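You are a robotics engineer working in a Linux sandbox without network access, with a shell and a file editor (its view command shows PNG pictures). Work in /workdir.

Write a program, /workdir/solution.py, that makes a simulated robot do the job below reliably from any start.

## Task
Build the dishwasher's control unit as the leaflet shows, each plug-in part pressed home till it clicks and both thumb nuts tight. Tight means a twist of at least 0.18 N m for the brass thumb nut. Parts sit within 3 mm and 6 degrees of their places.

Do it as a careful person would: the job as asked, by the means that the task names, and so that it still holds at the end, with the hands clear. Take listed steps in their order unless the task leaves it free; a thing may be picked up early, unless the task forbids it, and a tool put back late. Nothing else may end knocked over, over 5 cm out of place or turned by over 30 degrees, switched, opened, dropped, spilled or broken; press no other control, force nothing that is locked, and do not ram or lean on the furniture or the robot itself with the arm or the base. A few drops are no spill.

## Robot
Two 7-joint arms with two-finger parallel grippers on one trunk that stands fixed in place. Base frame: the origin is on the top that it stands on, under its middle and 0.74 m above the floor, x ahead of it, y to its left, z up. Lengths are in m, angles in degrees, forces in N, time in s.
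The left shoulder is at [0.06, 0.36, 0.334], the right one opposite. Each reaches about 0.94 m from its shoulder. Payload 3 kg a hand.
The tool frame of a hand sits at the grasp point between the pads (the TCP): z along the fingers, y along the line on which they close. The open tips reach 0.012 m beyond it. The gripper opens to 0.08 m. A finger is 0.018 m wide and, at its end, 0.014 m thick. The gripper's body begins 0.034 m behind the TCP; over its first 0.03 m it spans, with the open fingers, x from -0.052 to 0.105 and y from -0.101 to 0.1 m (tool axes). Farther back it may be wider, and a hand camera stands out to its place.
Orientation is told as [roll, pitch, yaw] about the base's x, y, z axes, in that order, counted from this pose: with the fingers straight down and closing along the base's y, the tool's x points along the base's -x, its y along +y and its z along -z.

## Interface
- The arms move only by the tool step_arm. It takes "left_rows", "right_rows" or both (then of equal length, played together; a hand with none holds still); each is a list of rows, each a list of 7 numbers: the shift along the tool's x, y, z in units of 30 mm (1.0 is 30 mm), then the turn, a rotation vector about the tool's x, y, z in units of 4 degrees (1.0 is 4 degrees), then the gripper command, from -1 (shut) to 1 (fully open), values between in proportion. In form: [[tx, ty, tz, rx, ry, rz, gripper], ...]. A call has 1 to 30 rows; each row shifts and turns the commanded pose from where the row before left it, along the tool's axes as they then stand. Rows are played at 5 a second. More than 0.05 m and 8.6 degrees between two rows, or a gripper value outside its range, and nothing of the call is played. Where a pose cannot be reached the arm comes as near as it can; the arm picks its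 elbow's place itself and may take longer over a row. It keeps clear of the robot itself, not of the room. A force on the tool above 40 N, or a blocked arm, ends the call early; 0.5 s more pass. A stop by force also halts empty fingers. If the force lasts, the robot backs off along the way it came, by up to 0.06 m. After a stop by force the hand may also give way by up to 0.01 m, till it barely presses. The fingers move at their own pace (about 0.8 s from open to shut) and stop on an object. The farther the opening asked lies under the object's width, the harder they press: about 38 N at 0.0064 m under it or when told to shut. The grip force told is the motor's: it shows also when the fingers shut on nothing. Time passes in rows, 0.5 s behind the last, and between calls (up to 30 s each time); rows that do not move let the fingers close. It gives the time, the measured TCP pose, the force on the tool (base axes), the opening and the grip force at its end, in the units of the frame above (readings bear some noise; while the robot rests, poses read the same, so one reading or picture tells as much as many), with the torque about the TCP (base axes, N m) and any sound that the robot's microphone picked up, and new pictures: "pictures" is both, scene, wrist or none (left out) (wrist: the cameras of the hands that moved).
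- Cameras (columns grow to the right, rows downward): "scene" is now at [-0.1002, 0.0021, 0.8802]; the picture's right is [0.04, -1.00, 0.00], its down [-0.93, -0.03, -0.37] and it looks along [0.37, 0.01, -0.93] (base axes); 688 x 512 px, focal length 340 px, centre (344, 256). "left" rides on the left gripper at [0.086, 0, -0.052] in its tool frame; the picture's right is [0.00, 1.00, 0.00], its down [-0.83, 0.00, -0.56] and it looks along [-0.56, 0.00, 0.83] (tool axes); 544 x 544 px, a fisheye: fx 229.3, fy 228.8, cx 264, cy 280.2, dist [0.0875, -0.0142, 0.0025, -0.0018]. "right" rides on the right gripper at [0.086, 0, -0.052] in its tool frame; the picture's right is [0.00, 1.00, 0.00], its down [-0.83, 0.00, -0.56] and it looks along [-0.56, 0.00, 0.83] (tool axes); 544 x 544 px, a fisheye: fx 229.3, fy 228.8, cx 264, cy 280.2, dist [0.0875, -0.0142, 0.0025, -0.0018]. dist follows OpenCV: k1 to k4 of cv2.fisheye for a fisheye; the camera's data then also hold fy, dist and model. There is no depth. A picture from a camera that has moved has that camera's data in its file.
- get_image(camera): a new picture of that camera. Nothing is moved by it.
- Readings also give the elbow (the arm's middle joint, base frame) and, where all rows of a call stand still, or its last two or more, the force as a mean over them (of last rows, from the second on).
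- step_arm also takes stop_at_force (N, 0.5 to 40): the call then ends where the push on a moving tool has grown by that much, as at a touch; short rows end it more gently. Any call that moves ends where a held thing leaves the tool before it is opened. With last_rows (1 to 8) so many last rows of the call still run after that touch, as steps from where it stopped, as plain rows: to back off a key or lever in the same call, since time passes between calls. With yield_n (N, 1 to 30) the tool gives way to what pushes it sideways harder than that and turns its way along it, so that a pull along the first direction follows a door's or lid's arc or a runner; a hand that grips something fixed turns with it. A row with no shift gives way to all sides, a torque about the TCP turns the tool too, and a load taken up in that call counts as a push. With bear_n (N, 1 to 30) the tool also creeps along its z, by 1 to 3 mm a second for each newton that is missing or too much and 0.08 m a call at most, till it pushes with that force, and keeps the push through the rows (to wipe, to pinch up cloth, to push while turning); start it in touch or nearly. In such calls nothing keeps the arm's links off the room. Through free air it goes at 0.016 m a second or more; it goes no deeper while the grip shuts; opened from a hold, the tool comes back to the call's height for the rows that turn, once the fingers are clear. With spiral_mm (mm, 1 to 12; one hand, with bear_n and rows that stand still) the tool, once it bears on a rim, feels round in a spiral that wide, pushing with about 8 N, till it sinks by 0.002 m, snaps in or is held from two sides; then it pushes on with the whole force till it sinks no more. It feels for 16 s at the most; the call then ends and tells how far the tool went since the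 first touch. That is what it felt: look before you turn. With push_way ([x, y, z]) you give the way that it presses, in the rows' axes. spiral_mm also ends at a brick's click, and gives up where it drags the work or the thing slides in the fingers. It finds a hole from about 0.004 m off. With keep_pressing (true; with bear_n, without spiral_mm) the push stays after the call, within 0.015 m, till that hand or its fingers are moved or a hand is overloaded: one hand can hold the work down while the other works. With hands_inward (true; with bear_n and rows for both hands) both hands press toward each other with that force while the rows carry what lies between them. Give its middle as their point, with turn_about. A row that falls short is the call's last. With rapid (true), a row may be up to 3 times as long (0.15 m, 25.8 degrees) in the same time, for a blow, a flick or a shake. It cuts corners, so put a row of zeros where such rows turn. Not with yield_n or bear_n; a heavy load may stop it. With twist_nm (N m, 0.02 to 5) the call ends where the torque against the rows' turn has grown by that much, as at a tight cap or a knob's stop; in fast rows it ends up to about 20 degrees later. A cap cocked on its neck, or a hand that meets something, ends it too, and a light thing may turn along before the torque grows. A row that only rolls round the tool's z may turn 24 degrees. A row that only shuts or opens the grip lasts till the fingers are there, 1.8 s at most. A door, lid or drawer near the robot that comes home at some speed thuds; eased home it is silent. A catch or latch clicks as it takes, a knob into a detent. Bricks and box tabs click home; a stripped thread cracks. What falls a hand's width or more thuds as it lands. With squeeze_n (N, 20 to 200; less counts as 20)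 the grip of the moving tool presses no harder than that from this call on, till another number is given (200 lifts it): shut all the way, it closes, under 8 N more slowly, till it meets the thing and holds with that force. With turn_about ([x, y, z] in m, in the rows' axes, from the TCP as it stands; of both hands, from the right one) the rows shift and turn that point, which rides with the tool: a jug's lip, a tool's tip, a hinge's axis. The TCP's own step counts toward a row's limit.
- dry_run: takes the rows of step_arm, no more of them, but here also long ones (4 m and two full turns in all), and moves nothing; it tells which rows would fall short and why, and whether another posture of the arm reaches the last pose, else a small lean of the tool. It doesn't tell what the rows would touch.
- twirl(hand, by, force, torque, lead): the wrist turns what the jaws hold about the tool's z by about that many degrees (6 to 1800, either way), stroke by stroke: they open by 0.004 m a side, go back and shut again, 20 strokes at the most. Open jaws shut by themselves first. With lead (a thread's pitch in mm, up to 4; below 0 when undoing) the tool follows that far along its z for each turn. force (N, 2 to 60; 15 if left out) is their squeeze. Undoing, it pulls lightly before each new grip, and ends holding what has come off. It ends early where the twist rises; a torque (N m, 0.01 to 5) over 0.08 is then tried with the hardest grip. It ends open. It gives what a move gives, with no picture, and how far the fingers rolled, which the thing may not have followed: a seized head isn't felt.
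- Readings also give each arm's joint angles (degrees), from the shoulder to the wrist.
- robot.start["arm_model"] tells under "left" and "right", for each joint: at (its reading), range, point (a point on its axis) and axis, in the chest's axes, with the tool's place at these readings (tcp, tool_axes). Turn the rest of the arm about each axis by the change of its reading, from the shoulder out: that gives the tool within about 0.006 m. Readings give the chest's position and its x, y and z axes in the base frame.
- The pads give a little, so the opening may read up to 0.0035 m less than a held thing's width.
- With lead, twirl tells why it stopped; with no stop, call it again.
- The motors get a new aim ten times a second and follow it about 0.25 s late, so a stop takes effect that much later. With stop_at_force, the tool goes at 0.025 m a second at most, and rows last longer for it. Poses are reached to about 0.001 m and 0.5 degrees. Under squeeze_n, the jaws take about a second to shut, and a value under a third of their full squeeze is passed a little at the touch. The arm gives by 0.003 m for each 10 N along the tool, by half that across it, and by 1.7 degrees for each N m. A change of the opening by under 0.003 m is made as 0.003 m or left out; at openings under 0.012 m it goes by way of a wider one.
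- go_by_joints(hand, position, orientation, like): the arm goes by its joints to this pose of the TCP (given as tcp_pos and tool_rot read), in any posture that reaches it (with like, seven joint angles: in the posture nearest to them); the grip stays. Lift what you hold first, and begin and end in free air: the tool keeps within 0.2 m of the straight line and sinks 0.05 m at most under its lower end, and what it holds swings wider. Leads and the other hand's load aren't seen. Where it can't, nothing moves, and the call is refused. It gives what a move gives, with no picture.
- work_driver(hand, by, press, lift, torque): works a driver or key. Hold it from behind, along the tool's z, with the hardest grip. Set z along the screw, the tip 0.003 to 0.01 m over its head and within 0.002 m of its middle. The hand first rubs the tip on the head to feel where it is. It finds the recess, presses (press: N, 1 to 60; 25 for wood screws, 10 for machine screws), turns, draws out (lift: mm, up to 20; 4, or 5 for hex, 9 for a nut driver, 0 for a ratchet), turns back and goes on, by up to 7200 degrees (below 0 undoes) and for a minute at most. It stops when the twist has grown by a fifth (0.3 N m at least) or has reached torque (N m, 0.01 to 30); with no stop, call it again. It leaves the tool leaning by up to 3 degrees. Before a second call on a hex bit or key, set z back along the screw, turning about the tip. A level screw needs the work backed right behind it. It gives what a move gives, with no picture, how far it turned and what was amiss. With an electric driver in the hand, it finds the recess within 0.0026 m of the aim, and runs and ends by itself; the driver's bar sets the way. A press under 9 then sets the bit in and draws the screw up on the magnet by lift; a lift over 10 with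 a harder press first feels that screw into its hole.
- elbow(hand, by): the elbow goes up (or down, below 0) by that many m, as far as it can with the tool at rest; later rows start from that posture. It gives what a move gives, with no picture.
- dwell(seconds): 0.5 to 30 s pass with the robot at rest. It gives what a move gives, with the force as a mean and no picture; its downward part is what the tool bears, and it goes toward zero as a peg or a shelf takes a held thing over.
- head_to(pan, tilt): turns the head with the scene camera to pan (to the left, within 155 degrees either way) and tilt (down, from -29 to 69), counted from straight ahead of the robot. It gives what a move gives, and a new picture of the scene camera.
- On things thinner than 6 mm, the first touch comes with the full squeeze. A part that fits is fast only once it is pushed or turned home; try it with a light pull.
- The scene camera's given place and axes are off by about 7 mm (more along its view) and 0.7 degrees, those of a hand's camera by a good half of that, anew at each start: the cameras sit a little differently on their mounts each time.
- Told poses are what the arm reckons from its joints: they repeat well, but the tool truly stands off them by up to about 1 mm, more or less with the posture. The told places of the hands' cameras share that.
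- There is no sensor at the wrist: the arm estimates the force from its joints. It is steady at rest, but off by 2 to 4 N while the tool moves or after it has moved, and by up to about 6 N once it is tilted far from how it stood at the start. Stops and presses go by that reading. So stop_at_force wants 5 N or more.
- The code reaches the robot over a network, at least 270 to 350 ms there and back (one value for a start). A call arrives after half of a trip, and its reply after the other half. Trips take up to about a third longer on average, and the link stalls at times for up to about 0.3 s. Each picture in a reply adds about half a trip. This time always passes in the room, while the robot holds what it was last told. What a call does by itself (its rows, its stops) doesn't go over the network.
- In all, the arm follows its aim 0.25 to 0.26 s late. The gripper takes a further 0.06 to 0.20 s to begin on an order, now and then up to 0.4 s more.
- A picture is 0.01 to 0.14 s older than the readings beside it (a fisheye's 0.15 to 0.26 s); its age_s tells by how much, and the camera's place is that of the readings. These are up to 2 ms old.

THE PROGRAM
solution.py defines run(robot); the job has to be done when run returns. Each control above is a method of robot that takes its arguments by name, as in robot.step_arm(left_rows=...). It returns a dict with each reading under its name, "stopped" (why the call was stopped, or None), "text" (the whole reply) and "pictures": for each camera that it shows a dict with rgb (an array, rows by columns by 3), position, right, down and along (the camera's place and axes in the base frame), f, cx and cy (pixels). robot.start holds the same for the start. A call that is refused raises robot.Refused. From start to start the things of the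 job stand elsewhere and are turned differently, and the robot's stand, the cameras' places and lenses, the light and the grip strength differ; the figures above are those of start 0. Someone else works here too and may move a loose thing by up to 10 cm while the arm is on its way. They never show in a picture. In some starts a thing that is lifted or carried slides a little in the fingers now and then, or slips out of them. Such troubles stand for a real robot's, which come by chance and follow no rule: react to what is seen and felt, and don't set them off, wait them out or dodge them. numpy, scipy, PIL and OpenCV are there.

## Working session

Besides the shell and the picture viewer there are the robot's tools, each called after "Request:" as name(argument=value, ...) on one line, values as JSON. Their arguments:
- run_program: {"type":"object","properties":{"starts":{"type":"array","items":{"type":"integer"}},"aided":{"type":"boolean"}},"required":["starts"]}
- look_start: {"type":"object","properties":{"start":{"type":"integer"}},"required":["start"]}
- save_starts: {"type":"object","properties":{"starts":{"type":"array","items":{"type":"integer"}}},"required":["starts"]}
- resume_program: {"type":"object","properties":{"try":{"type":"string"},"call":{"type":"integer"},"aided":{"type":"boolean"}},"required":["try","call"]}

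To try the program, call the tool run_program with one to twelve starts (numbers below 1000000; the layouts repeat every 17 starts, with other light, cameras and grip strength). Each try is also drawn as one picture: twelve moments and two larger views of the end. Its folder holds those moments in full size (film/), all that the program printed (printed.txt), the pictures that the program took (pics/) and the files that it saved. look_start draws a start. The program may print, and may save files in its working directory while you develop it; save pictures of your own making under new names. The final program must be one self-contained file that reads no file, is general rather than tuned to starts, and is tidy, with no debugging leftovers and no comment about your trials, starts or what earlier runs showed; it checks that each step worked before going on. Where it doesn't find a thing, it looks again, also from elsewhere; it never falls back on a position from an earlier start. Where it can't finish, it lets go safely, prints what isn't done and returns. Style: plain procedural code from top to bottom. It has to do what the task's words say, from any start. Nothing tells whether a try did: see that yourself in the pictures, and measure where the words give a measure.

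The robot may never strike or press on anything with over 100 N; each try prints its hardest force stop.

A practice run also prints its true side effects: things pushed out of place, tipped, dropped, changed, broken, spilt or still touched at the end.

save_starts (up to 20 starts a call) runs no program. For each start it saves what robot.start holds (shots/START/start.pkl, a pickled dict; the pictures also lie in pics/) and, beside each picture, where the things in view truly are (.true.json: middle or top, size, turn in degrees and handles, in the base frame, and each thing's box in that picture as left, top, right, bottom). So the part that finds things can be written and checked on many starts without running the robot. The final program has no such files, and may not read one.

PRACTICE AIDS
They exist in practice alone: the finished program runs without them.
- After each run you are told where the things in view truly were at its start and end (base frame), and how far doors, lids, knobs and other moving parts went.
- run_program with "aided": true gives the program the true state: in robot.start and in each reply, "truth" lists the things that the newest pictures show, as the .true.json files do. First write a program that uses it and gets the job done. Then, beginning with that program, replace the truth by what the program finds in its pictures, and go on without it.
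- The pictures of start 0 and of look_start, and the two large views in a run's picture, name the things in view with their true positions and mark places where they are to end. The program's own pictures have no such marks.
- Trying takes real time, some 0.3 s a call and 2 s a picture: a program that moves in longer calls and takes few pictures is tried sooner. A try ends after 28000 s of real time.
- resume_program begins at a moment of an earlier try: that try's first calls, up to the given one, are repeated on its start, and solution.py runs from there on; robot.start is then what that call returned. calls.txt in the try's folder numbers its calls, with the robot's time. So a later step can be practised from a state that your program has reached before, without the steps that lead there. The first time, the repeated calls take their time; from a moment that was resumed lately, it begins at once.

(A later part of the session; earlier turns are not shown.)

```bash
cd /workdir && ls && wc -l src/*.py && cat build.sh
```

```text
__pycache__
ba.py
ba0.pkl
ba8.pkl
build.sh
cal.pkl
cfg.json
cp.py
crop.py
dev.py
dev_draw.py
ed.py
ex
fake.py
fit.pkl
ins.py
lg.sh
m1.py
pics
plot.py
runs
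shot.py
shots
solution.py
src
start0
t1.py
t10.py
t11.py
t11b.py
t12.py
t13.py
t14.py
t15.py
t16.py
t17.py
t18.py
t19.py
t2.py
t20.py
t21.py
t22.py
t23.py
t3.py
t4.py
t5.py
t6.py
t7.py
t8.py
t9.py
v
vis.py
  137 src/10_geometry.py
  110 src/20_robot.py
  109 src/30_things.py
  272 src/40_motion.py
   97 src/50_pictures.py
  152 src/55_board.py
  213 src/60_parts.py
   65 src/62_astray.py
  202 src/65_looking.py
  258 src/70_planning.py
  325 src/80_handling.py
   25 src/90_run.py
 1965 total
#!/bin/bash
# ./build.sh [extra files]  -> solution.py
cd /workdir; cat src/*.py "$@" > solution.py; python3 -m py_compile solution.py
```

```bash
cd /workdir && cat src/10_geometry.py src/20_robot.py src/30_things.py
```

```text
"""Builds the dishwasher's control unit: plug-in parts, spacers, splash guard and thumb nuts.

The hand cameras find the things by fitting their outlines. Each part is moved with grasps that a
collision model picks; parts that lie on a side are first stood up on the table.
Lengths are in m and angles in degrees. A pose is a place p and a rotation matrix R.
"""
import collections
import heapq
import itertools

import cv2
import numpy as np
from scipy.optimize import least_squares, linear_sum_assignment
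from scipy.spatial.transform import Rotation

MM = 0.001
EYE = np.eye(3)
UP = np.array([0.0, 0.0, 1.0])
HANDS = ("left", "right")
OTHER = {"left": "right", "right": "left"}


# ---------------------------------------------------------------- geometry

def turn(axis, angle):
    """Rotation matrices about the x (0), y (1) or z (2) axis."""
    a = np.radians(np.asarray(angle, float))
    i, j = (axis + 1) % 3, (axis + 2) % 3
    m = np.zeros(a.shape + (3, 3))
    m[..., axis, axis] = 1
    m[..., i, i] = m[..., j, j] = np.cos(a)
    m[..., j, i], m[..., i, j] = np.sin(a), -np.sin(a)
    return m


def spin(vector):
    return Rotation.from_rotvec(vector, degrees=True).as_matrix()


def spin_of(R):
    return Rotation.from_matrix(R).as_rotvec(degrees=True)


def norm(v):
    return np.sqrt(np.einsum("...i,...i->...", v, v))


def apply(R, v):
    return (R @ np.asarray(v, float)[..., None])[..., 0]


def heading(v):
    return np.degrees(np.arctan2(v[1], v[0]))


def lattice(*axes):
    return np.stack(np.meshgrid(*axes, indexing="ij"), -1).reshape(-1, len(axes))


def solid(centre, half=(0, 0, 0), radius=0.0, R=EYE):
    """A box with rounded surroundings, given in mm, as one row of 16 numbers."""
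    return np.r_[np.multiply(centre, MM), np.multiply(half, MM), np.ravel(R), radius * MM]


def axes_of(solids):
    return solids[..., 6:15].reshape(solids.shape[:-1] + (3, 3))


def placed(solids, p, R):
    """The solids carried to one pose or to many."""
    p, R = np.asarray(p)[..., None, :], np.asarray(R)[..., None, :, :]
    centres = p + apply(R, solids[:, :3])
    out = np.array(np.broadcast_to(solids, centres.shape[:-1] + (16,)))
    out[..., :3] = centres
    out[..., 6:15] = (R @ axes_of(solids)).reshape(R.shape[:-3] + (len(solids), 9))
    return out


def swollen(solids, by):
    return solids + by * np.eye(16)[15]


def lowest(solids):
    return (solids[..., 2] - (abs(axes_of(solids)[..., 2, :]) * solids[..., 3:6]).sum(-1) - solids[..., 15]).min(-1)


def in_frames(points, solids):
    """Each point in the frame of each solid: points by solids by 3."""
    A = axes_of(solids)
    local = points @ A.transpose(1, 0, 2).reshape(3, -1)
    return local.reshape(len(points), len(solids), 3) - np.einsum("ni,nij->nj", solids[:, :3], A)


def distances(points, solids):
    """Distance from each point to each solid."""
    return norm(np.maximum(abs(in_frames(points, solids)) - solids[:, 3:6], 0)) - solids[:, 15]


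def separation(a, b):
    """The widest gap along any separating axis of boxes that are paired row by row."""
    C = axes_of(a).transpose(0, 2, 1) @ axes_of(b)
    t = np.einsum("ni,nij->nj", b[:, :3] - a[:, :3], axes_of(a))
    ha, hb, D = a[:, 3:6], b[:, 3:6], abs(C)
    u, v = [1, 2, 0], [2, 0, 1]
    faces_a = abs(t) - ha - apply(D, hb)
    faces_b = abs(np.einsum("ni,nij->nj", t, C)) - hb - np.einsum("ni,nij->nj", ha, D)
    edges = (abs(t[:, v, None] * C[:, u] - t[:, u, None] * C[:, v]) - ha[:, u, None] * D[:, v]
             - ha[:, v, None] * D[:, u] - hb[:, None, u] * D[:, :, v] - hb[:, None, v] * D[:, :, u] - 1e-5)
    edges /= np.sqrt(np.maximum(1 - C * C, 1e-6))
    return np.maximum(np.maximum(faces_a, faces_b).max(1), edges.max((1, 2))) - a[:, 15] - b[:, 15]


def clearance(movers, fixed):
    """The least gap between each set of moving solids and the fixed ones; exact only when small."""
    a = movers.reshape(-1, 16)
    size = norm(a[:, 3:6])
    gaps = distances(a[:, :3], fixed) - (size + a[:, 15])[:, None]
    i, j = np.nonzero((gaps < 0.03) & (size > 0)[:, None])
    if len(i):
        b = fixed[j]
        local = np.einsum("ni,nij->nj", b[:, :3] - a[i, :3], axes_of(a[i]))
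        from_b = norm(np.maximum(abs(local) - a[i, 3:6], 0)) - norm(b[:, 3:6]) - a[i, 15] - b[:, 15]
        gaps[i, j] = np.maximum(gaps[i, j], np.maximum(from_b, separation(a[i], b)))
    return gaps.min(1, initial=1.0).reshape(movers.shape[:-1]).min(-1)


def hidden(eye, points, solids):
    """Which points lie behind or in one of the solids, seen from the eye."""
    start = in_frames(eye[None], solids)
    way = in_frames(points, solids) - start
    way[abs(way) < 1e-9] = 1e-9
    half = solids[:, 3:6] + 0.85 * solids[:, 15:]
    t0, t1 = (-half - start) / way, (half - start) / way
    enter, leave = np.minimum(t0, t1).max(2), np.maximum(t0, t1).min(2)
    return ((enter < leave) & (enter > 0) & (enter < 1)).any(1)


# ---------------------------------------------------------------- the robot's shape and kinematics

SHOULDER = {"left": np.array([0.06, 0.36, 0.334]), "right": np.array([0.06, -0.36, 0.334])}
SIGN = {"left": np.array([-1.0, 1, -1, 1, -1, 1, -1]), "right": np.ones(7)}
LOW = np.array([-164.0, -90, -164, 6, -164, -25, -209])
HIGH = np.array([164.0, 90, 164, 173, 164, 141, 119])
UPPER_ARM = np.array([0.0825, 0, 0.316])
FOREARM = np.array([-0.0825, 0, 0.384])
WRIST = np.array([-0.088, 0, 0.207])
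DOWNWARD = np.diag([-1.0, 1.0, -1.0])
CAMERA_AT = np.array([0.0865, 0, -0.052])
CAMERA_DIP = 55.7
FULL_OPENING = 0.08

# Balls round the right arm's links, by the joint that carries them; the left arm is its mirror image.
LINKS = {
    0: [solid((0, -72, 0), radius=62), solid((0, -35, -70), radius=58)],
    1: [solid((0, 72, 0), radius=62), solid((0, 30, 70), radius=60), solid((0, 0, 150), radius=62)],
    2: [solid((-75, 5, -85), radius=62), solid((0, 58, 0), radius=60)],
    3: [solid((0, -58, 0), radius=60), solid((-70, -5, 75), radius=62)],
    4: [solid((0, 0, -235), radius=60), solid((0, 50, -165), radius=46), solid((0, 82, -90), radius=42),
        solid((0, 78, 0), radius=58)],
    5: [solid((0, 8, 0), radius=56), solid((-88, 0, -22), radius=58), solid((-88, 0, 35), radius=50)],
    6: [solid((0, 0, -125), radius=50), solid((-42, -42, -125), radius=32)],
}
MIRROR = {"left": np.r_[1, -1, np.ones(14)], "right": np.ones(16)}
PALM_BALLS = np.array([solid((0, y, -70), radius=38) for y in (-70, 70)] + [solid((93, 0, -64), radius=24)])
PALM = np.array([
    solid((0, 0, -55), (18, 100, 20), 2.5), solid((0, 0, -85), (22, 97, 17), 2.5),
    solid((0, 0, -97), (31, 31, 9), 2), solid((-36, 0, -62), (16, 18, 16), 2),
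    solid((93, 0, -64), (12, 15, 12), 2.5, turn(1, 34)), solid((56, 0, -81), (30, 5, 4), 2, turn(1, -22))])
MAST = np.array(
    [solid((0, 0, 26), (43, 17, 24), 2, turn(2, yaw)) for yaw in (0, 45, 90, 135)]
    + [solid((0, 0, 65), (26, 26, 15), 6), solid((-14, 0, 93), (89, 25, 5), 3), solid((-78, 0, 106), (12, 12, 4), 14),
       solid((-82, 0, 500), (13, 13, 400), 8, turn(1, -11.5))])
FEET = np.array([part for y in (360, -360) for part in (
    solid((58, y, 72), (0.01, 0.01, 55), 76), solid((60, y, 240), (0.01, 0.01, 70), 60),
    solid((-45, y, 30), (55, 50, 25), 35))])
STAND = np.r_[MAST, FEET]
TABLE = np.array([solid((0, 0, -500), (3000, 3000, 500))])
FENCE = np.array([solid((x, 0, 0), (500, 3000, 3000)) for x in (-900, 1400)]
                 + [solid((0, y, 0), (3000, 500, 3000)) for y in (-1500, 1500)])


def tool(yaw, tilt=0.0):
    """The tool pointing down, turned by yaw; a positive tilt raises its camera side."""
    return turn(2, yaw) @ turn(1, tilt) @ DOWNWARD


def fingers(opening):
    """The fingers' solids in the tool frame."""
    y = opening / MM / 2
    return np.array([part for s in (-1, 1) for part in (
        solid((0, s * (y + 7.3), 3), (8.8, 7.3, 9), 0.3),
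        solid((0, s * (y + 17), -12), (9, 3, 10), 0.5, turn(0, s * 33)),
        solid((0, s * (y + 17), -28), (10, 9, 8), 0.5))])


def frames(hand, joints):
    """Place and rotation of each link; the last is the tool's pose."""
    q = np.asarray(joints, float) * SIGN[hand]
    R = [turn(2, q[..., 0])]
    for i in range(1, 7):
        R.append(R[-1] @ turn(1 if i % 2 else 2, q[..., i]))
    shoulder = np.broadcast_to(SHOULDER[hand], q.shape[:-1] + (3,))
    elbow = shoulder + R[2] @ UPPER_ARM
    wrist = elbow + R[3] @ FOREARM
    return list(zip((shoulder, shoulder, elbow, elbow, wrist, wrist, wrist + R[5] @ WRIST), R))


def arm_solids(hand, joints, first=0):
    poses = frames(hand, joints)
    return np.concatenate([placed(LINKS[i] * MIRROR[hand], *poses[i]) for i in range(first, 7)], -2)


def folding(hand, joints):
    """The gap between the arm's own shoulder and its wrist or hand."""
    balls = np.concatenate([arm_solids(hand, joints), placed(PALM_BALLS, *frames(hand, joints)[6])], -2)
    wrist, shoulder = balls[..., 9:, None, :], balls[..., None, :5, :]
    return (norm(wrist[..., :3] - shoulder[..., :3]) - wrist[..., 15] - shoulder[..., 15]).min((-2, -1))


def postures(hand, p, R):
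    """All joint angles that give this tool pose, in small steps of the last joint."""
    q7 = np.tile(np.arange(LOW[6] + 5, HIGH[6] - 4, 2.0) * SIGN[hand][6], 4)
    wrist_side, shoulder_side = np.repeat([[1, -1, 1, -1], [1, 1, -1, -1]], len(q7) // 4, 1)
    R6 = R @ turn(2, -q7)
    v = SHOULDER[hand] - p + R6 @ WRIST
    c = (norm(v) ** 2 - UPPER_ARM @ UPPER_ARM - FOREARM @ FOREARM) / (2 * norm(UPPER_ARM) * norm(FOREARM))
    q4 = np.degrees(np.arccos(np.clip(c, -1, 1))) + heading(UPPER_ARM[::-2]) - heading(FOREARM[::-2])
    v4, v6 = -(turn(1, -q4) @ UPPER_ARM + FOREARM), np.einsum("nji,nj->ni", R6, v)
    k = v4[:, 2] / np.hypot(v6[:, 0], v6[:, 2])
    q6 = np.degrees(np.arctan2(-v6[:, 0], v6[:, 2]) + wrist_side * np.arccos(np.clip(k, -1, 1)))
    q5 = heading(v4.T) - heading(apply(turn(1, q6), v6).T)
    R3 = R6 @ turn(1, -q6) @ turn(2, -q5) @ turn(1, -q4)
    q1 = heading(shoulder_side * R3[:, :, 2].T)
    q2 = shoulder_side * np.degrees(np.arccos(np.clip(R3[:, 2, 2], -1, 1)))
    q3 = heading(shoulder_side * np.array([-R3[:, 2, 0], R3[:, 2, 1]]))
    middle = (LOW + HIGH) / 2
    q = (np.stack([q1, q2, q3, q4, q5, q6, q7], 1) * SIGN[hand] - middle + 180) % 360 - 180 + middle
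    return q[(abs(c) < 1) & (abs(k) < 1) & ((q > LOW + 4) & (q < HIGH - 4)).all(1) & (q[:, 3] > 42)]


def strain(q):
    """How awkward postures are: near a joint's limit, twisted or stretched."""
    room = np.minimum(q - LOW, HIGH - q) / [1, 1, 1, 0.6, 1, 1, 1]
    return ((np.maximum(25 - room, 0) ** 2).sum(-1) / 80 + (q[..., 2] / 70) ** 2 + (q[..., 4] / 80) ** 2
            + (q[..., 0] / 130) ** 2 + (np.maximum(75 - q[..., 3], 0) / 20) ** 2)


# ---------------------------------------------------------------- the things of the job

# What tells a part's top: the colour at the places "on" against that at "off" (mm to either side of its
# middle, "proud" of its face), weighed so that it comes to about 1 for the top and 0 for a plain face.
DISC = dict(on=(4, 5), off=(9.3,), proud=0, gain=(0.3, 0.3, 0.3), base=0)
LID = dict(on=(0, 4), off=(22, 26), proud=0, gain=(0.05, 2.05, -1.95), base=1.1)
LABEL = dict(on=(0, 2, 3.5), off=(10, 13), proud=0, gain=(1.2, 1.2, 1.2), base=0)
WHITE_PRINT = dict(on=(3, 4, 5), off=(9.5, 10.5), proud=0, gain=(0.7, 0.7, 0.7), base=0)
DARK_PRINT = dict(on=(3.5, 4.5, 5.5), off=(0, 10), proud=0, gain=(-7, 0, 0), base=0)
THIN_NUMBER = dict(on=(0.6, 1.8, 9.8), off=(5.5, 6.5), proud=0, gain=(-4, -4, 0), base=0)
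BOLD_NUMBER = dict(on=(0.6, 1.8), off=(5.5, 6.5), proud=0, gain=(-5, 0, 0), base=0)
LOOP = dict(on=(0, 2, 4), off=(13, 15), proud=6.5, gain=(2.5, -2.5, 0), base=0)

# size: the body in mm, with z along the way it is plugged in; seats: where it goes on the board, in mm;
# tint: red less green, blue less green and brightness against the table, as logarithms.
KINDS = {
    "buzzer": dict(size=(22, 22, 20), round=True, seats=[(36, 52)], mark=DISC, tint=(0.04, 0.02, -0.4)),
    "capacitor": dict(size=(28, 28, 43.6), round=True, seats=[(-18, 52)], mark=LID, tint=(0.29, 0.76, -0.45)),
    "program module": dict(size=(15.6, 42, 32), round=False, seats=[(88, 50)], mark=LABEL, tint=(0, 0.06, 0.3)),
    "small relay": dict(size=(19.6, 27.4, 26), round=False, seats=[(-76, 0), (-28, 0), (20, 0)], mark=WHITE_PRINT,
                        tint=(0.02, 0.05, -1.15)),
    "heater relay": dict(size=(28, 32, 30), round=False, seats=[(78, 0)], mark=DARK_PRINT, tint=(0.65, -0.62, -0.2)),
    "yellow fuse": dict(size=(12.6, 27.6, 24.4), round=False, seats=[(-36, -50)], mark=THIN_NUMBER,
                        tint=(0.15, -0.97, 0.3)),
    "red fuse": dict(size=(12.6, 27.6, 24.4), round=False, seats=[(-80, -50)], mark=BOLD_NUMBER,
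                     tint=(1.5, -0.1, -0.55)),
    "blue jumper": dict(size=(14.8, 22.8, 21.8), round=False, seats=[(74, -50)], mark=LOOP, tint=(-0.55, 0.75, -0.3)),
    "white jumper": dict(size=(14.8, 22.8, 21.8), round=False, seats=[(26, -50)], mark=LOOP, tint=(0.05, 0, 0.65)),
    "spacer": dict(size=(17.6, 17.6, 52), round=True, seats=[(-127, 0), (127, 0)], mark=None, tint=(0.02, 0, 0.25)),
    "guard": dict(size=(51, 12, 21), round=False, seats=[(0, 0)], mark=None, tint=(0, 0.05, -1.1)),
    "thumb nut": dict(size=(25.6, 25.6, 12.6), round=True, seats=[(-127, 0), (127, 0)], mark=None,
                      tint=(0.33, -0.68, -0.75)),
}
BOARD_TOP = 12 * MM
RIM_TOP = 20 * MM
STUD_TOP = 84 * MM
PLATE = np.array([280, 80, 3]) * MM
LEVELS = {"guard": 67 * MM, "thumb nut": 67 * MM}
BOARD = np.array([
    solid((0, 0, 5), (142, 85, 5), 1), solid((0, 0, 10), (115, 80, 9.5)),
    solid((-82, 52, 31), (24, 10, 20), 1), solid((-82, 52, 30.5), (10.5, 17, 9.5), 4.5),
    solid((-127, 0, 42), (0.01, 0.01, 39), 3.5), solid((127, 0, 42), (0.01, 0.01, 39), 3.5)])
LEAFLET_SLOPE = 60.0
LEAFLET_SIZE = np.array([303, 422]) * MM
LEAFLET = np.array([
    solid((78, 0, 132), (152, 211, 3), 6, turn(1, -LEAFLET_SLOPE)), solid((135, 0, 55), (55, 200, 55), 6),
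    solid((100, 0, 0), (98, 210, 4), 3)])
BENCH_AIR = np.array([solid((500, 0, 130), (340, 700, 140))])

world = {}


def size_of(kind):
    return np.array(KINDS[kind]["size"]) * MM


def extent(kind, R):
    """How far the body of a part that is turned in this way extends along each axis."""
    size = size_of(kind)
    return size[0] * norm(R[:, :2]) + size[2] * abs(R[:, 2]) if KINDS[kind]["round"] else abs(R) @ size


def shape_of(kind, margin=1.0):
    """A thing's solids about the middle of its body; the guard's body is its handle."""
    half = np.array(KINDS[kind]["size"]) / 2
    shape = [solid((0, 0, 0), half, margin)]
    if KINDS[kind]["round"]:
        shape = [solid((0, 0, 0), half * [1, 0.38, 1], margin, turn(2, yaw)) for yaw in (0, 45, 90, 135)]
    if KINDS[kind]["mark"] is LOOP:
        shape.append(solid((0, 0, half[2] + 4), (1.5, 8, 4), margin))
    if kind == "guard":
        shape.append(solid((0, 0, -half[2] - PLATE[2] / MM / 2), PLATE / MM / 2, margin))
    return np.array(shape)


def flat_pose(spot):
    """The pose of something that stands on the table at (x, y, yaw)."""
    return np.array([spot[0], spot[1], 0.0]), turn(2, spot[2])


def on_board(points):
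    p, R = flat_pose(world["board"])
    return p + np.asarray(points, float) @ R.T


def furnishings():
    """The solids of the board and the leaflet; while they are unknown, all the room they may take."""
    if world["leaflet"] is None:
        return BENCH_AIR
    return np.r_[placed(LEAFLET, *flat_pose(world["leaflet"])), placed(BOARD, *flat_pose(world["board"]))]


def seat_pose(kind, seat):
    """Where the middle of a fitted part belongs, and the board's rotation."""
    level = LEVELS.get(kind, BOARD_TOP) + size_of(kind)[2] / 2
    return on_board([seat[0] * MM, seat[1] * MM, level]), turn(2, world["board"][2])


def screens():
    """The large fixed things that may hide something from a camera."""
    return STAND if world["leaflet"] is None else np.r_[STAND, furnishings()[:2]]


def part_solids(skip=None):
    shapes = [placed(shape_of(part["kind"], part["margin"]), part["p"], part["R"]) for part in world["parts"]
              if part is not skip and part["state"] in ("loose", "astray", "fitted")]
    return np.concatenate(shapes + [np.zeros((0, 16))])
```

```bash
cd /workdir && cat src/40_motion.py src/50_pictures.py
```

```text
# ---------------------------------------------------------------- moving

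PARKED = np.array([-55.0, -15, 0, 125, 0, 70, -55])
CREEP_STEP = 0.0012


class Dropped(Exception):
    """The part that a hand carried has slipped out of its fingers."""


def command(control, **arguments):
    """Calls one of the robot's controls and keeps its readings."""
    reply = getattr(world["robot"], control)(**arguments)
    world["told"].update({name: value for name, value in reply.items() if name != "pictures"})
    return reply


def check_load(hand):
    if world["load"][hand] and (opening(hand) < 0.007 or "left the tool" in str(world["told"]["stopped"])):
        raise Dropped


def joints(hand):
    return np.array(world["told"][hand + "_joint angles"])


def tcp(hand):
    told = world["told"]
    R = Rotation.from_euler("xyz", told[hand + "_tool_rot"], degrees=True).as_matrix() @ DOWNWARD
    return np.array(told[hand + "_tcp_pos"]), R


def opening(hand):
    return world["told"][hand + "_grip_width"]


def loads():
    """The solids of what the hands hold."""
    held = [placed(placed(shape_of(load[0]), *load[1:]), *tcp(hand)) for hand, load in world["load"].items() if load]
    return np.concatenate(held + [TABLE[:0]])


def opaque_parts():
    """The solids of the parts, but for the guard's clear plate."""
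    solids = np.r_[part_solids(), loads()]
    return solids[solids[:, 3] < 0.1]


def hand_solids(width, load=None):
    """The hand in the tool frame, with the part that it holds as (kind, p, R)."""
    shape = np.r_[PALM, fingers(width)]
    return shape if load is None else np.r_[shape, placed(shape_of(load[0]), load[1], load[2])]


def whole_arm(hand, q):
    return np.r_[arm_solids(hand, q), placed(hand_solids(FULL_OPENING), *frames(hand, q)[6])]


def surroundings(hand, skip=None, other=None):
    """All that this arm must keep clear of, with the other arm parked unless its joints are given.

    The arms' controller stays well away from the robot's feet and from the other arm."""
    arm = whole_arm(OTHER[hand], PARKED if other is None else other)
    shoulder = solid(SHOULDER[hand] / MM, radius=105)
    return np.r_[TABLE, FENCE, MAST, swollen(np.r_[FEET, arm], 0.027), [shoulder], furnishings(), part_solids(skip)]


def stance(hand, p, R, fixed, near=None, within=28):
    """The best posture for a tool pose and its cost, or None; with near, the one next to that."""
    q = postures(hand, p, R)
    if near is None:
        q = q[np.argsort(strain(q))[:24]]
    else:
        change = abs(q - near) * [0.45, 1, 0.45, 1, 1, 1, 1]
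        q = q[[i for i in np.argsort(norm(change))[:3] if change[i].max() < within]]
    if not len(q):
        return None
    gap = np.minimum(clearance(arm_solids(hand, q, 2), fixed), folding(hand, q) - 0.018)
    cost = strain(q) + np.maximum(0.03 - gap, 0) * 80 + 1000 * (gap < 0.004)
    return (q[cost.argmin()], cost.min()) if cost.min() < 1000 else None


def swing_is_free(hand, qa, qb, shape, fixed):
    """Whether the arm can go straight from one posture to another by its joints.

    It has to stay above anything unknown on the table, and away from what is known, as far as its ends allow."""
    q = np.linspace(qa, qb, 4 + int(abs(qb - qa).max() / 2.5))
    p, R = frames(hand, q)[6]
    line = np.linspace(p[0], p[-1], len(q))
    if norm(p - line).max() > 0.17 or p[:, 2].min() < min(p[0, 2], p[-1, 2]) - 0.035:
        return False
    movers = np.concatenate([arm_solids(hand, q, 2), placed(shape, p, R)], 1)

    def is_kept(gap, usual):
        wanted = np.minimum(gap[0] + 0.1 * norm(p - p[0]), gap[-1] + 0.1 * norm(p - p[-1])) - 0.002
        return bool((gap >= np.minimum(wanted, usual)).all())

    return (is_kept(lowest(movers), 0.058) and is_kept(folding(hand, q), 0.018)
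            and is_kept(clearance(movers, fixed[1:]), 0.018))


def waypoints(hand, start, goal, fixed):
    """Postures by way of which the arm can mostly get from start to goal."""
    stops = []
    for q in (start, goal):
        p, R = frames(hand, q)[6]
        for shift in (0.05 * UP, 0.14 * UP, -0.1 * R[:, 2], 0.3 * UP):
            found = stance(hand, p + shift, R, fixed, q, 90)
            stops += [found[0]] if found else []
        easy = np.array([np.clip(q[0], -40, 60), -10, 0, 115, 0, 75, np.clip(q[6], -180, 90)])
        stops += [easy, (q + easy) / 2, (q + easy) / 2 + [0, -10, 0, -20, 0, 0, 0], q + [0, 0, 0, -25, 0, 0, 0]]
    middle = (start + goal) / 2
    stops += [middle, middle + [0, -15, 0, -10, 0, 0, 0], middle + [0, -30, 0, -20, 0, 0, 0]]
    return np.array(stops + [[q1, -10, 0, 115, 0, 75, middle[6]] for q1 in (-30, 10, 45)])


def detours(hand, start, goal, is_roomy, is_open):
    """The postures of a winding way from start to goal, found by growing random trees from both; maybe none."""
    random, trees = np.random.default_rng(1), ([[start]], [[goal]])
    places = [[frames(hand, q)[6][0]] for q in (start, goal)]
    ceiling = max(places[0][0][2], places[1][0][2]) + 0.25
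    for i in range(1600):
        tree, other = trees[i % 2], trees[1 - i % 2]
        target = places[random.integers(2)][0] + random.normal(size=3) * [0.2, 0.2, 0.08] + 0.08 * UP
        chain = tree[norm(places[i % 2] - target).argmin()]
        p, R = frames(hand, chain[-1])[6]
        p = p + (target - p) * min(1, random.uniform(0.03, 0.12) / norm(target - p))
        near = chain[-1] + np.clip(other[0][0] - chain[-1], -10, 10) + random.normal(size=7) * 8
        q = postures(hand, p, spin(random.normal(size=3) * [8, 8, 20]) @ R if i % 3 else frames(hand, near)[6][1])
        if not len(q) or p[2] > ceiling:
            continue
        q = q[norm(q - near).argmin()]
        if is_roomy(q) and is_open(chain[-1], q):
            tree.append(chain + [q])
            places[i % 2].append(p)
            nearest = min(other, key=lambda chain: norm(chain[-1] - q))
            if is_open(q, nearest[-1]):
                return np.array(tree[-1][1:] + nearest[1:])
    return np.zeros((0, 7))


def chain_through(nodes, is_open):
    """The quickest chain of open swings from the first node to the second, or None."""
    reached, queue = set(), [(0.0, 0.0, [0])]
    for _ in range(3000):
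        while queue and queue[0][2][-1] in reached:
            heapq.heappop(queue)
        if not queue:
            break
        _, spent, chain = heapq.heappop(queue)
        last = chain[-1]
        if last and not is_open(nodes[chain[-2]], nodes[last]):
            continue
        if last == 1:
            return nodes[chain]
        reached.add(last)
        for i in set(range(len(nodes))) - reached:
            total = spent + 50 + abs(nodes[i] - nodes[last]).max()
            heapq.heappush(queue, (total + 1.3 * abs(nodes[i] - nodes[1]).max() + 50 * (i != 1), total, chain + [i]))
    return None


def route(hand, start, goal, shape, fixed, refused=()):
    """The postures after the start on a free way to the goal, or None."""
    def is_open(qa, qb):
        tried = any(abs(np.r_[qa - a, qb - b]).max() < 4 or abs(np.r_[qa - b, qb - a]).max() < 4 for a, b in refused)
        return not tried and swing_is_free(hand, qa, qb, shape, fixed)

    def room(q):
        movers = np.concatenate([arm_solids(hand, q, 2), placed(shape, *frames(hand, q)[6])], -2)
        return np.minimum(np.minimum(clearance(movers, fixed), lowest(movers) - 0.04), folding(hand, q) - 0.018)

    if is_open(start, goal):
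        return [goal]
    ends = np.array([start, goal])
    stops = np.clip(waypoints(hand, start, goal, fixed), LOW + 5, HIGH - 5)
    stops = stops[room(stops) > 0.012]
    if frames(hand, goal)[6][0][2] < frames(hand, start)[6][0][2]:
        ends = ends[::-1]
    chain = chain_through(np.r_[ends, stops], is_open)
    if chain is None:
        least, most = np.clip(room(ends).min() - 0.001, 0.004, 0.012), max(5, strain(ends).max() + 1)
        winding = detours(hand, start, goal, lambda q: strain(q) < most and room(q) > least, is_open)
        chain = chain_through(np.r_[ends, winding, stops], is_open) if len(winding) else None
    return None if chain is None else list(chain if (chain[0] == start).all() else chain[::-1])[1:]


def swing(hand, goal):
    """Takes the arm to a posture through free air. Tells whether it got there."""
    refused = []
    for _ in range(5):
        chain = route(hand, joints(hand), goal, hand_solids(opening(hand), world["load"][hand]),
                      surroundings(hand, other=joints(OTHER[hand])), refused)
        if chain is None:
            return False
        for q in chain:
            p, R = frames(hand, q)[6]
            angles = Rotation.from_matrix(R @ DOWNWARD).as_euler("xyz", degrees=True)
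            before = joints(hand)
            try:
                command("go_by_joints", hand=hand, position=p.tolist(), orientation=angles.tolist(), like=q.tolist())
            except world["robot"].Refused:
                refused.append((before, q))
                break
            arrived = norm(tcp(hand)[0] - p) < 0.004
            world["aim"][hand] = world["in_air"][hand] = (p, R) if arrived else tcp(hand)
            check_load(hand)
            if not arrived:
                refused.append((joints(hand), q))
                break
        else:
            return True
    return False


def park(hand):
    return abs(joints(hand) - PARKED).max() < 12 or swing(hand, PARKED)


def travel(hand, goal):
    """Parks the other arm and takes this one to a posture."""
    world["active"] = hand
    park(OTHER[hand])
    return swing(hand, goal)


def glide(hand, p=None, R=None, width=None, step=0.025, creep=0.0, rests=0, **options):
    """Moves the tool along a straight line, over the last stretch of length creep very slowly.

    The fingers are told to go to that width. Gives the reply."""
    p0, R0 = world["aim"][hand]
    p, R = p0 if p is None else p, R0 if R is None else R
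    if width is not None:
        world["grip"][hand] = float(np.clip(2 * width / FULL_OPENING - 1, -1, 1))
    twist, length = spin_of(R0.T @ R), norm(p - p0) + 1e-9
    slow = np.linspace(max(1 - creep / length, 0), 1, 1 + int(np.ceil(min(creep, length) / CREEP_STEP)))
    n = int(np.clip(np.ceil(slow[0] * max(length / step, norm(twist) / 6)), 1, 31 - rests - len(slow)))
    shares = np.r_[np.linspace(0, slow[0], n + 1), slow[1:], np.ones(rests)]
    rows = [[*((R0 @ spin(twist * done)).T @ (p - p0) * more / 0.03), *(twist * more / 4), world["grip"][hand]]
            for done, more in zip(shares, np.diff(shares))]
    reply = command("step_arm", **{hand + "_rows": np.array(rows, float).tolist()}, **options)
    arrived = not reply["stopped"] and "bear_n" not in options and norm(tcp(hand)[0] - p) < 0.003
    world["aim"][hand] = (p, R) if arrived else tcp(hand)
    check_load(hand)
    return reply


def viewpoint(target, distances_, dips, yaws, hands=HANDS, liking=None):
    """A hand and posture from which a camera sees the target well, or None."""
    options = []
    for hand in hands:
        fixed = surroundings(hand)
        views = lattice(distances_, dips, yaws)
        R = tool(views[:, 2], views[:, 1] - CAMERA_DIP)
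        eyes = target - views[:, :1] * apply(turn(2, views[:, 2]) @ turn(1, views[:, 1]), [1, 0, 0])
        p = eyes - R @ CAMERA_AT
        shape = hand_solids(FULL_OPENING, world["load"][hand])
        free = clearance(placed(shape, p, R), fixed) > 0.015
        cost = (views[:, 0] - distances_[0]) * 30 + abs(views[:, 1] - dips[0]) / 12
        cost = cost + (0 if liking is None else liking(eyes)) + (hand != world["active"])
        bound = np.inf
        for i in np.flatnonzero(free)[np.argsort(cost[free])]:
            if cost[i] > bound:
                break
            found = stance(hand, p[i], R[i], fixed)
            if found and not hidden(eyes[i], target[None] + 0.012 * UP, screens())[0]:
                total = cost[i] + found[1] / 2 + abs(found[0] - joints(hand)).max() / 90
                options.append((total, len(options), hand, found[0]))
                bound = min(bound, total - 0.5)
    return [option[2:] for option in sorted(options)]


# ---------------------------------------------------------------- pictures

LENS_RADIUS = 262
MASK_STEP = 4


def take_picture(hand):
    """A picture of a hand's camera, with the robot's shape at that moment."""
    shot = world["robot"].get_image(camera=hand)["pictures"][hand]
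    return picture_from(shot, hand, {side: joints(side) for side in HANDS}, opening(hand))


def picture_from(shot, hand, postures_, width):
    u, _, vt = np.linalg.svd(np.array([shot["right"], shot["down"], shot["along"]]).T)
    arms = np.r_[arm_solids(hand, postures_[hand])[:-5], whole_arm(OTHER[hand], postures_[OTHER[hand]])]
    own = placed(np.r_[PALM[:2], fingers(width)], *frames(hand, postures_[hand])[6])
    light = np.log(cv2.GaussianBlur(np.asarray(shot["rgb"], np.float32), (0, 0), 0.6) + 8)
    return dict(hand=hand, joints=postures_[hand], robot=np.r_[arms, own], light=light,
                place=np.array(shot["position"]), axes=u @ vt, focus=np.array([shot["f"], shot["fy"]]),
                centre=np.array([shot["cx"], shot["cy"]]), lens=np.r_[shot["dist"][::-1], 1.0])


def camera(picture, mount=None):
    """The camera's place and axes, corrected for how it sits on its mount (mm and degrees)."""
    mount = world["mount"][picture["hand"]] if mount is None else mount
    return picture["place"] + picture["axes"] @ mount[:3] * MM, picture["axes"] @ spin(mount[3:])


def project(picture, points, mount=None):
    eye, axes = camera(picture, mount)
    v = (points - eye) @ axes
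    r = np.hypot(v[..., 0], v[..., 1]) + 1e-12
    angle = np.minimum(np.arctan2(r, v[..., 2]), 1.6)
    scale = angle * np.polyval(picture["lens"], angle * angle) / r
    return picture["centre"] + picture["focus"] * v[..., :2] * scale[..., None]


def sample(image, pixels):
    """The image's values at pixels given in an array of any shape."""
    flat = pixels.reshape(-1, 2).astype(np.float32)
    rows = np.resize(flat, (len(flat) // 512 + 1, 512, 2))
    values = cv2.remap(image, rows, None, cv2.INTER_LINEAR).reshape((-1,) + image.shape[2:])
    return values[:len(flat)].reshape(pixels.shape[:-1] + image.shape[2:])


def open_view(picture):
    """An image that is 1 where neither the robot nor the leaflet hides the table."""
    if picture.get("screens") != len(screens()):
        height, width = picture["light"].shape[:2]
        pixels = lattice(np.arange(1.5, height, MASK_STEP), np.arange(1.5, width, MASK_STEP))[:, ::-1]
        v = (pixels - picture["centre"]) / picture["focus"]
        angles = np.linspace(0, 1.6, 200)
        angle = np.interp(norm(v), angles * np.polyval(picture["lens"], angles * angles), angles)
        eye, axes = camera(picture)
        rays = np.c_[v * (np.sin(angle) / norm(v))[:, None], np.cos(angle)] @ axes.T
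        ends = eye + rays * ((eye[2] - 0.005) / np.maximum(-rays[:, 2], 0.1))[:, None]
        free = ~hidden(eye, ends, np.r_[picture["robot"], screens()])
        free &= norm(pixels - np.array([width, height]) / 2) < LENS_RADIUS
        free = cv2.erode(free.reshape(height // MASK_STEP, -1).astype(np.float32), np.ones((3, 3)))
        picture.update(open=cv2.resize(free, (width, height)), screens=len(screens()))
    return picture["open"]


def sees(picture, points):
    return sample(open_view(picture), project(picture, points)) > 0.5


def blur(image, sigma):
    return cv2.GaussianBlur(image, (0, 0), sigma)


def weighted_median(values, weights):
    """Along the first axis."""
    order = values.argsort(0)
    total = np.take_along_axis(np.broadcast_to(weights, values.shape), order, 0).cumsum(0)
    middle = (total < total[-1] / 2).sum(0, keepdims=True)
    return np.take_along_axis(values, np.take_along_axis(order, middle, 0), 0)[0]


def best_of(score, start, steps, rounds):
    """Climbs from start to the best nearby values, in steps that shrink."""
    offsets = lattice(*[[0, -1, 1] if step else [0] for step in steps]) * steps
    best, shrunk = np.array(start, float), 0
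    for _ in range(4 * rounds):
        scores = score(best + offsets / 2 ** shrunk)
        best = best + offsets[scores.argmax()] / 2 ** shrunk
        shrunk += scores.argmax() == 0
        if shrunk == rounds:
            break
    return best, scores.max()


def spread(spots, points):
    """Points of a thing's own frame in the base frame, for each of its spots (x, y, yaw)."""
    return points @ turn(2, spots[:, 2]).transpose(0, 2, 1) + (spots * [1, 1, 0])[:, None]
```

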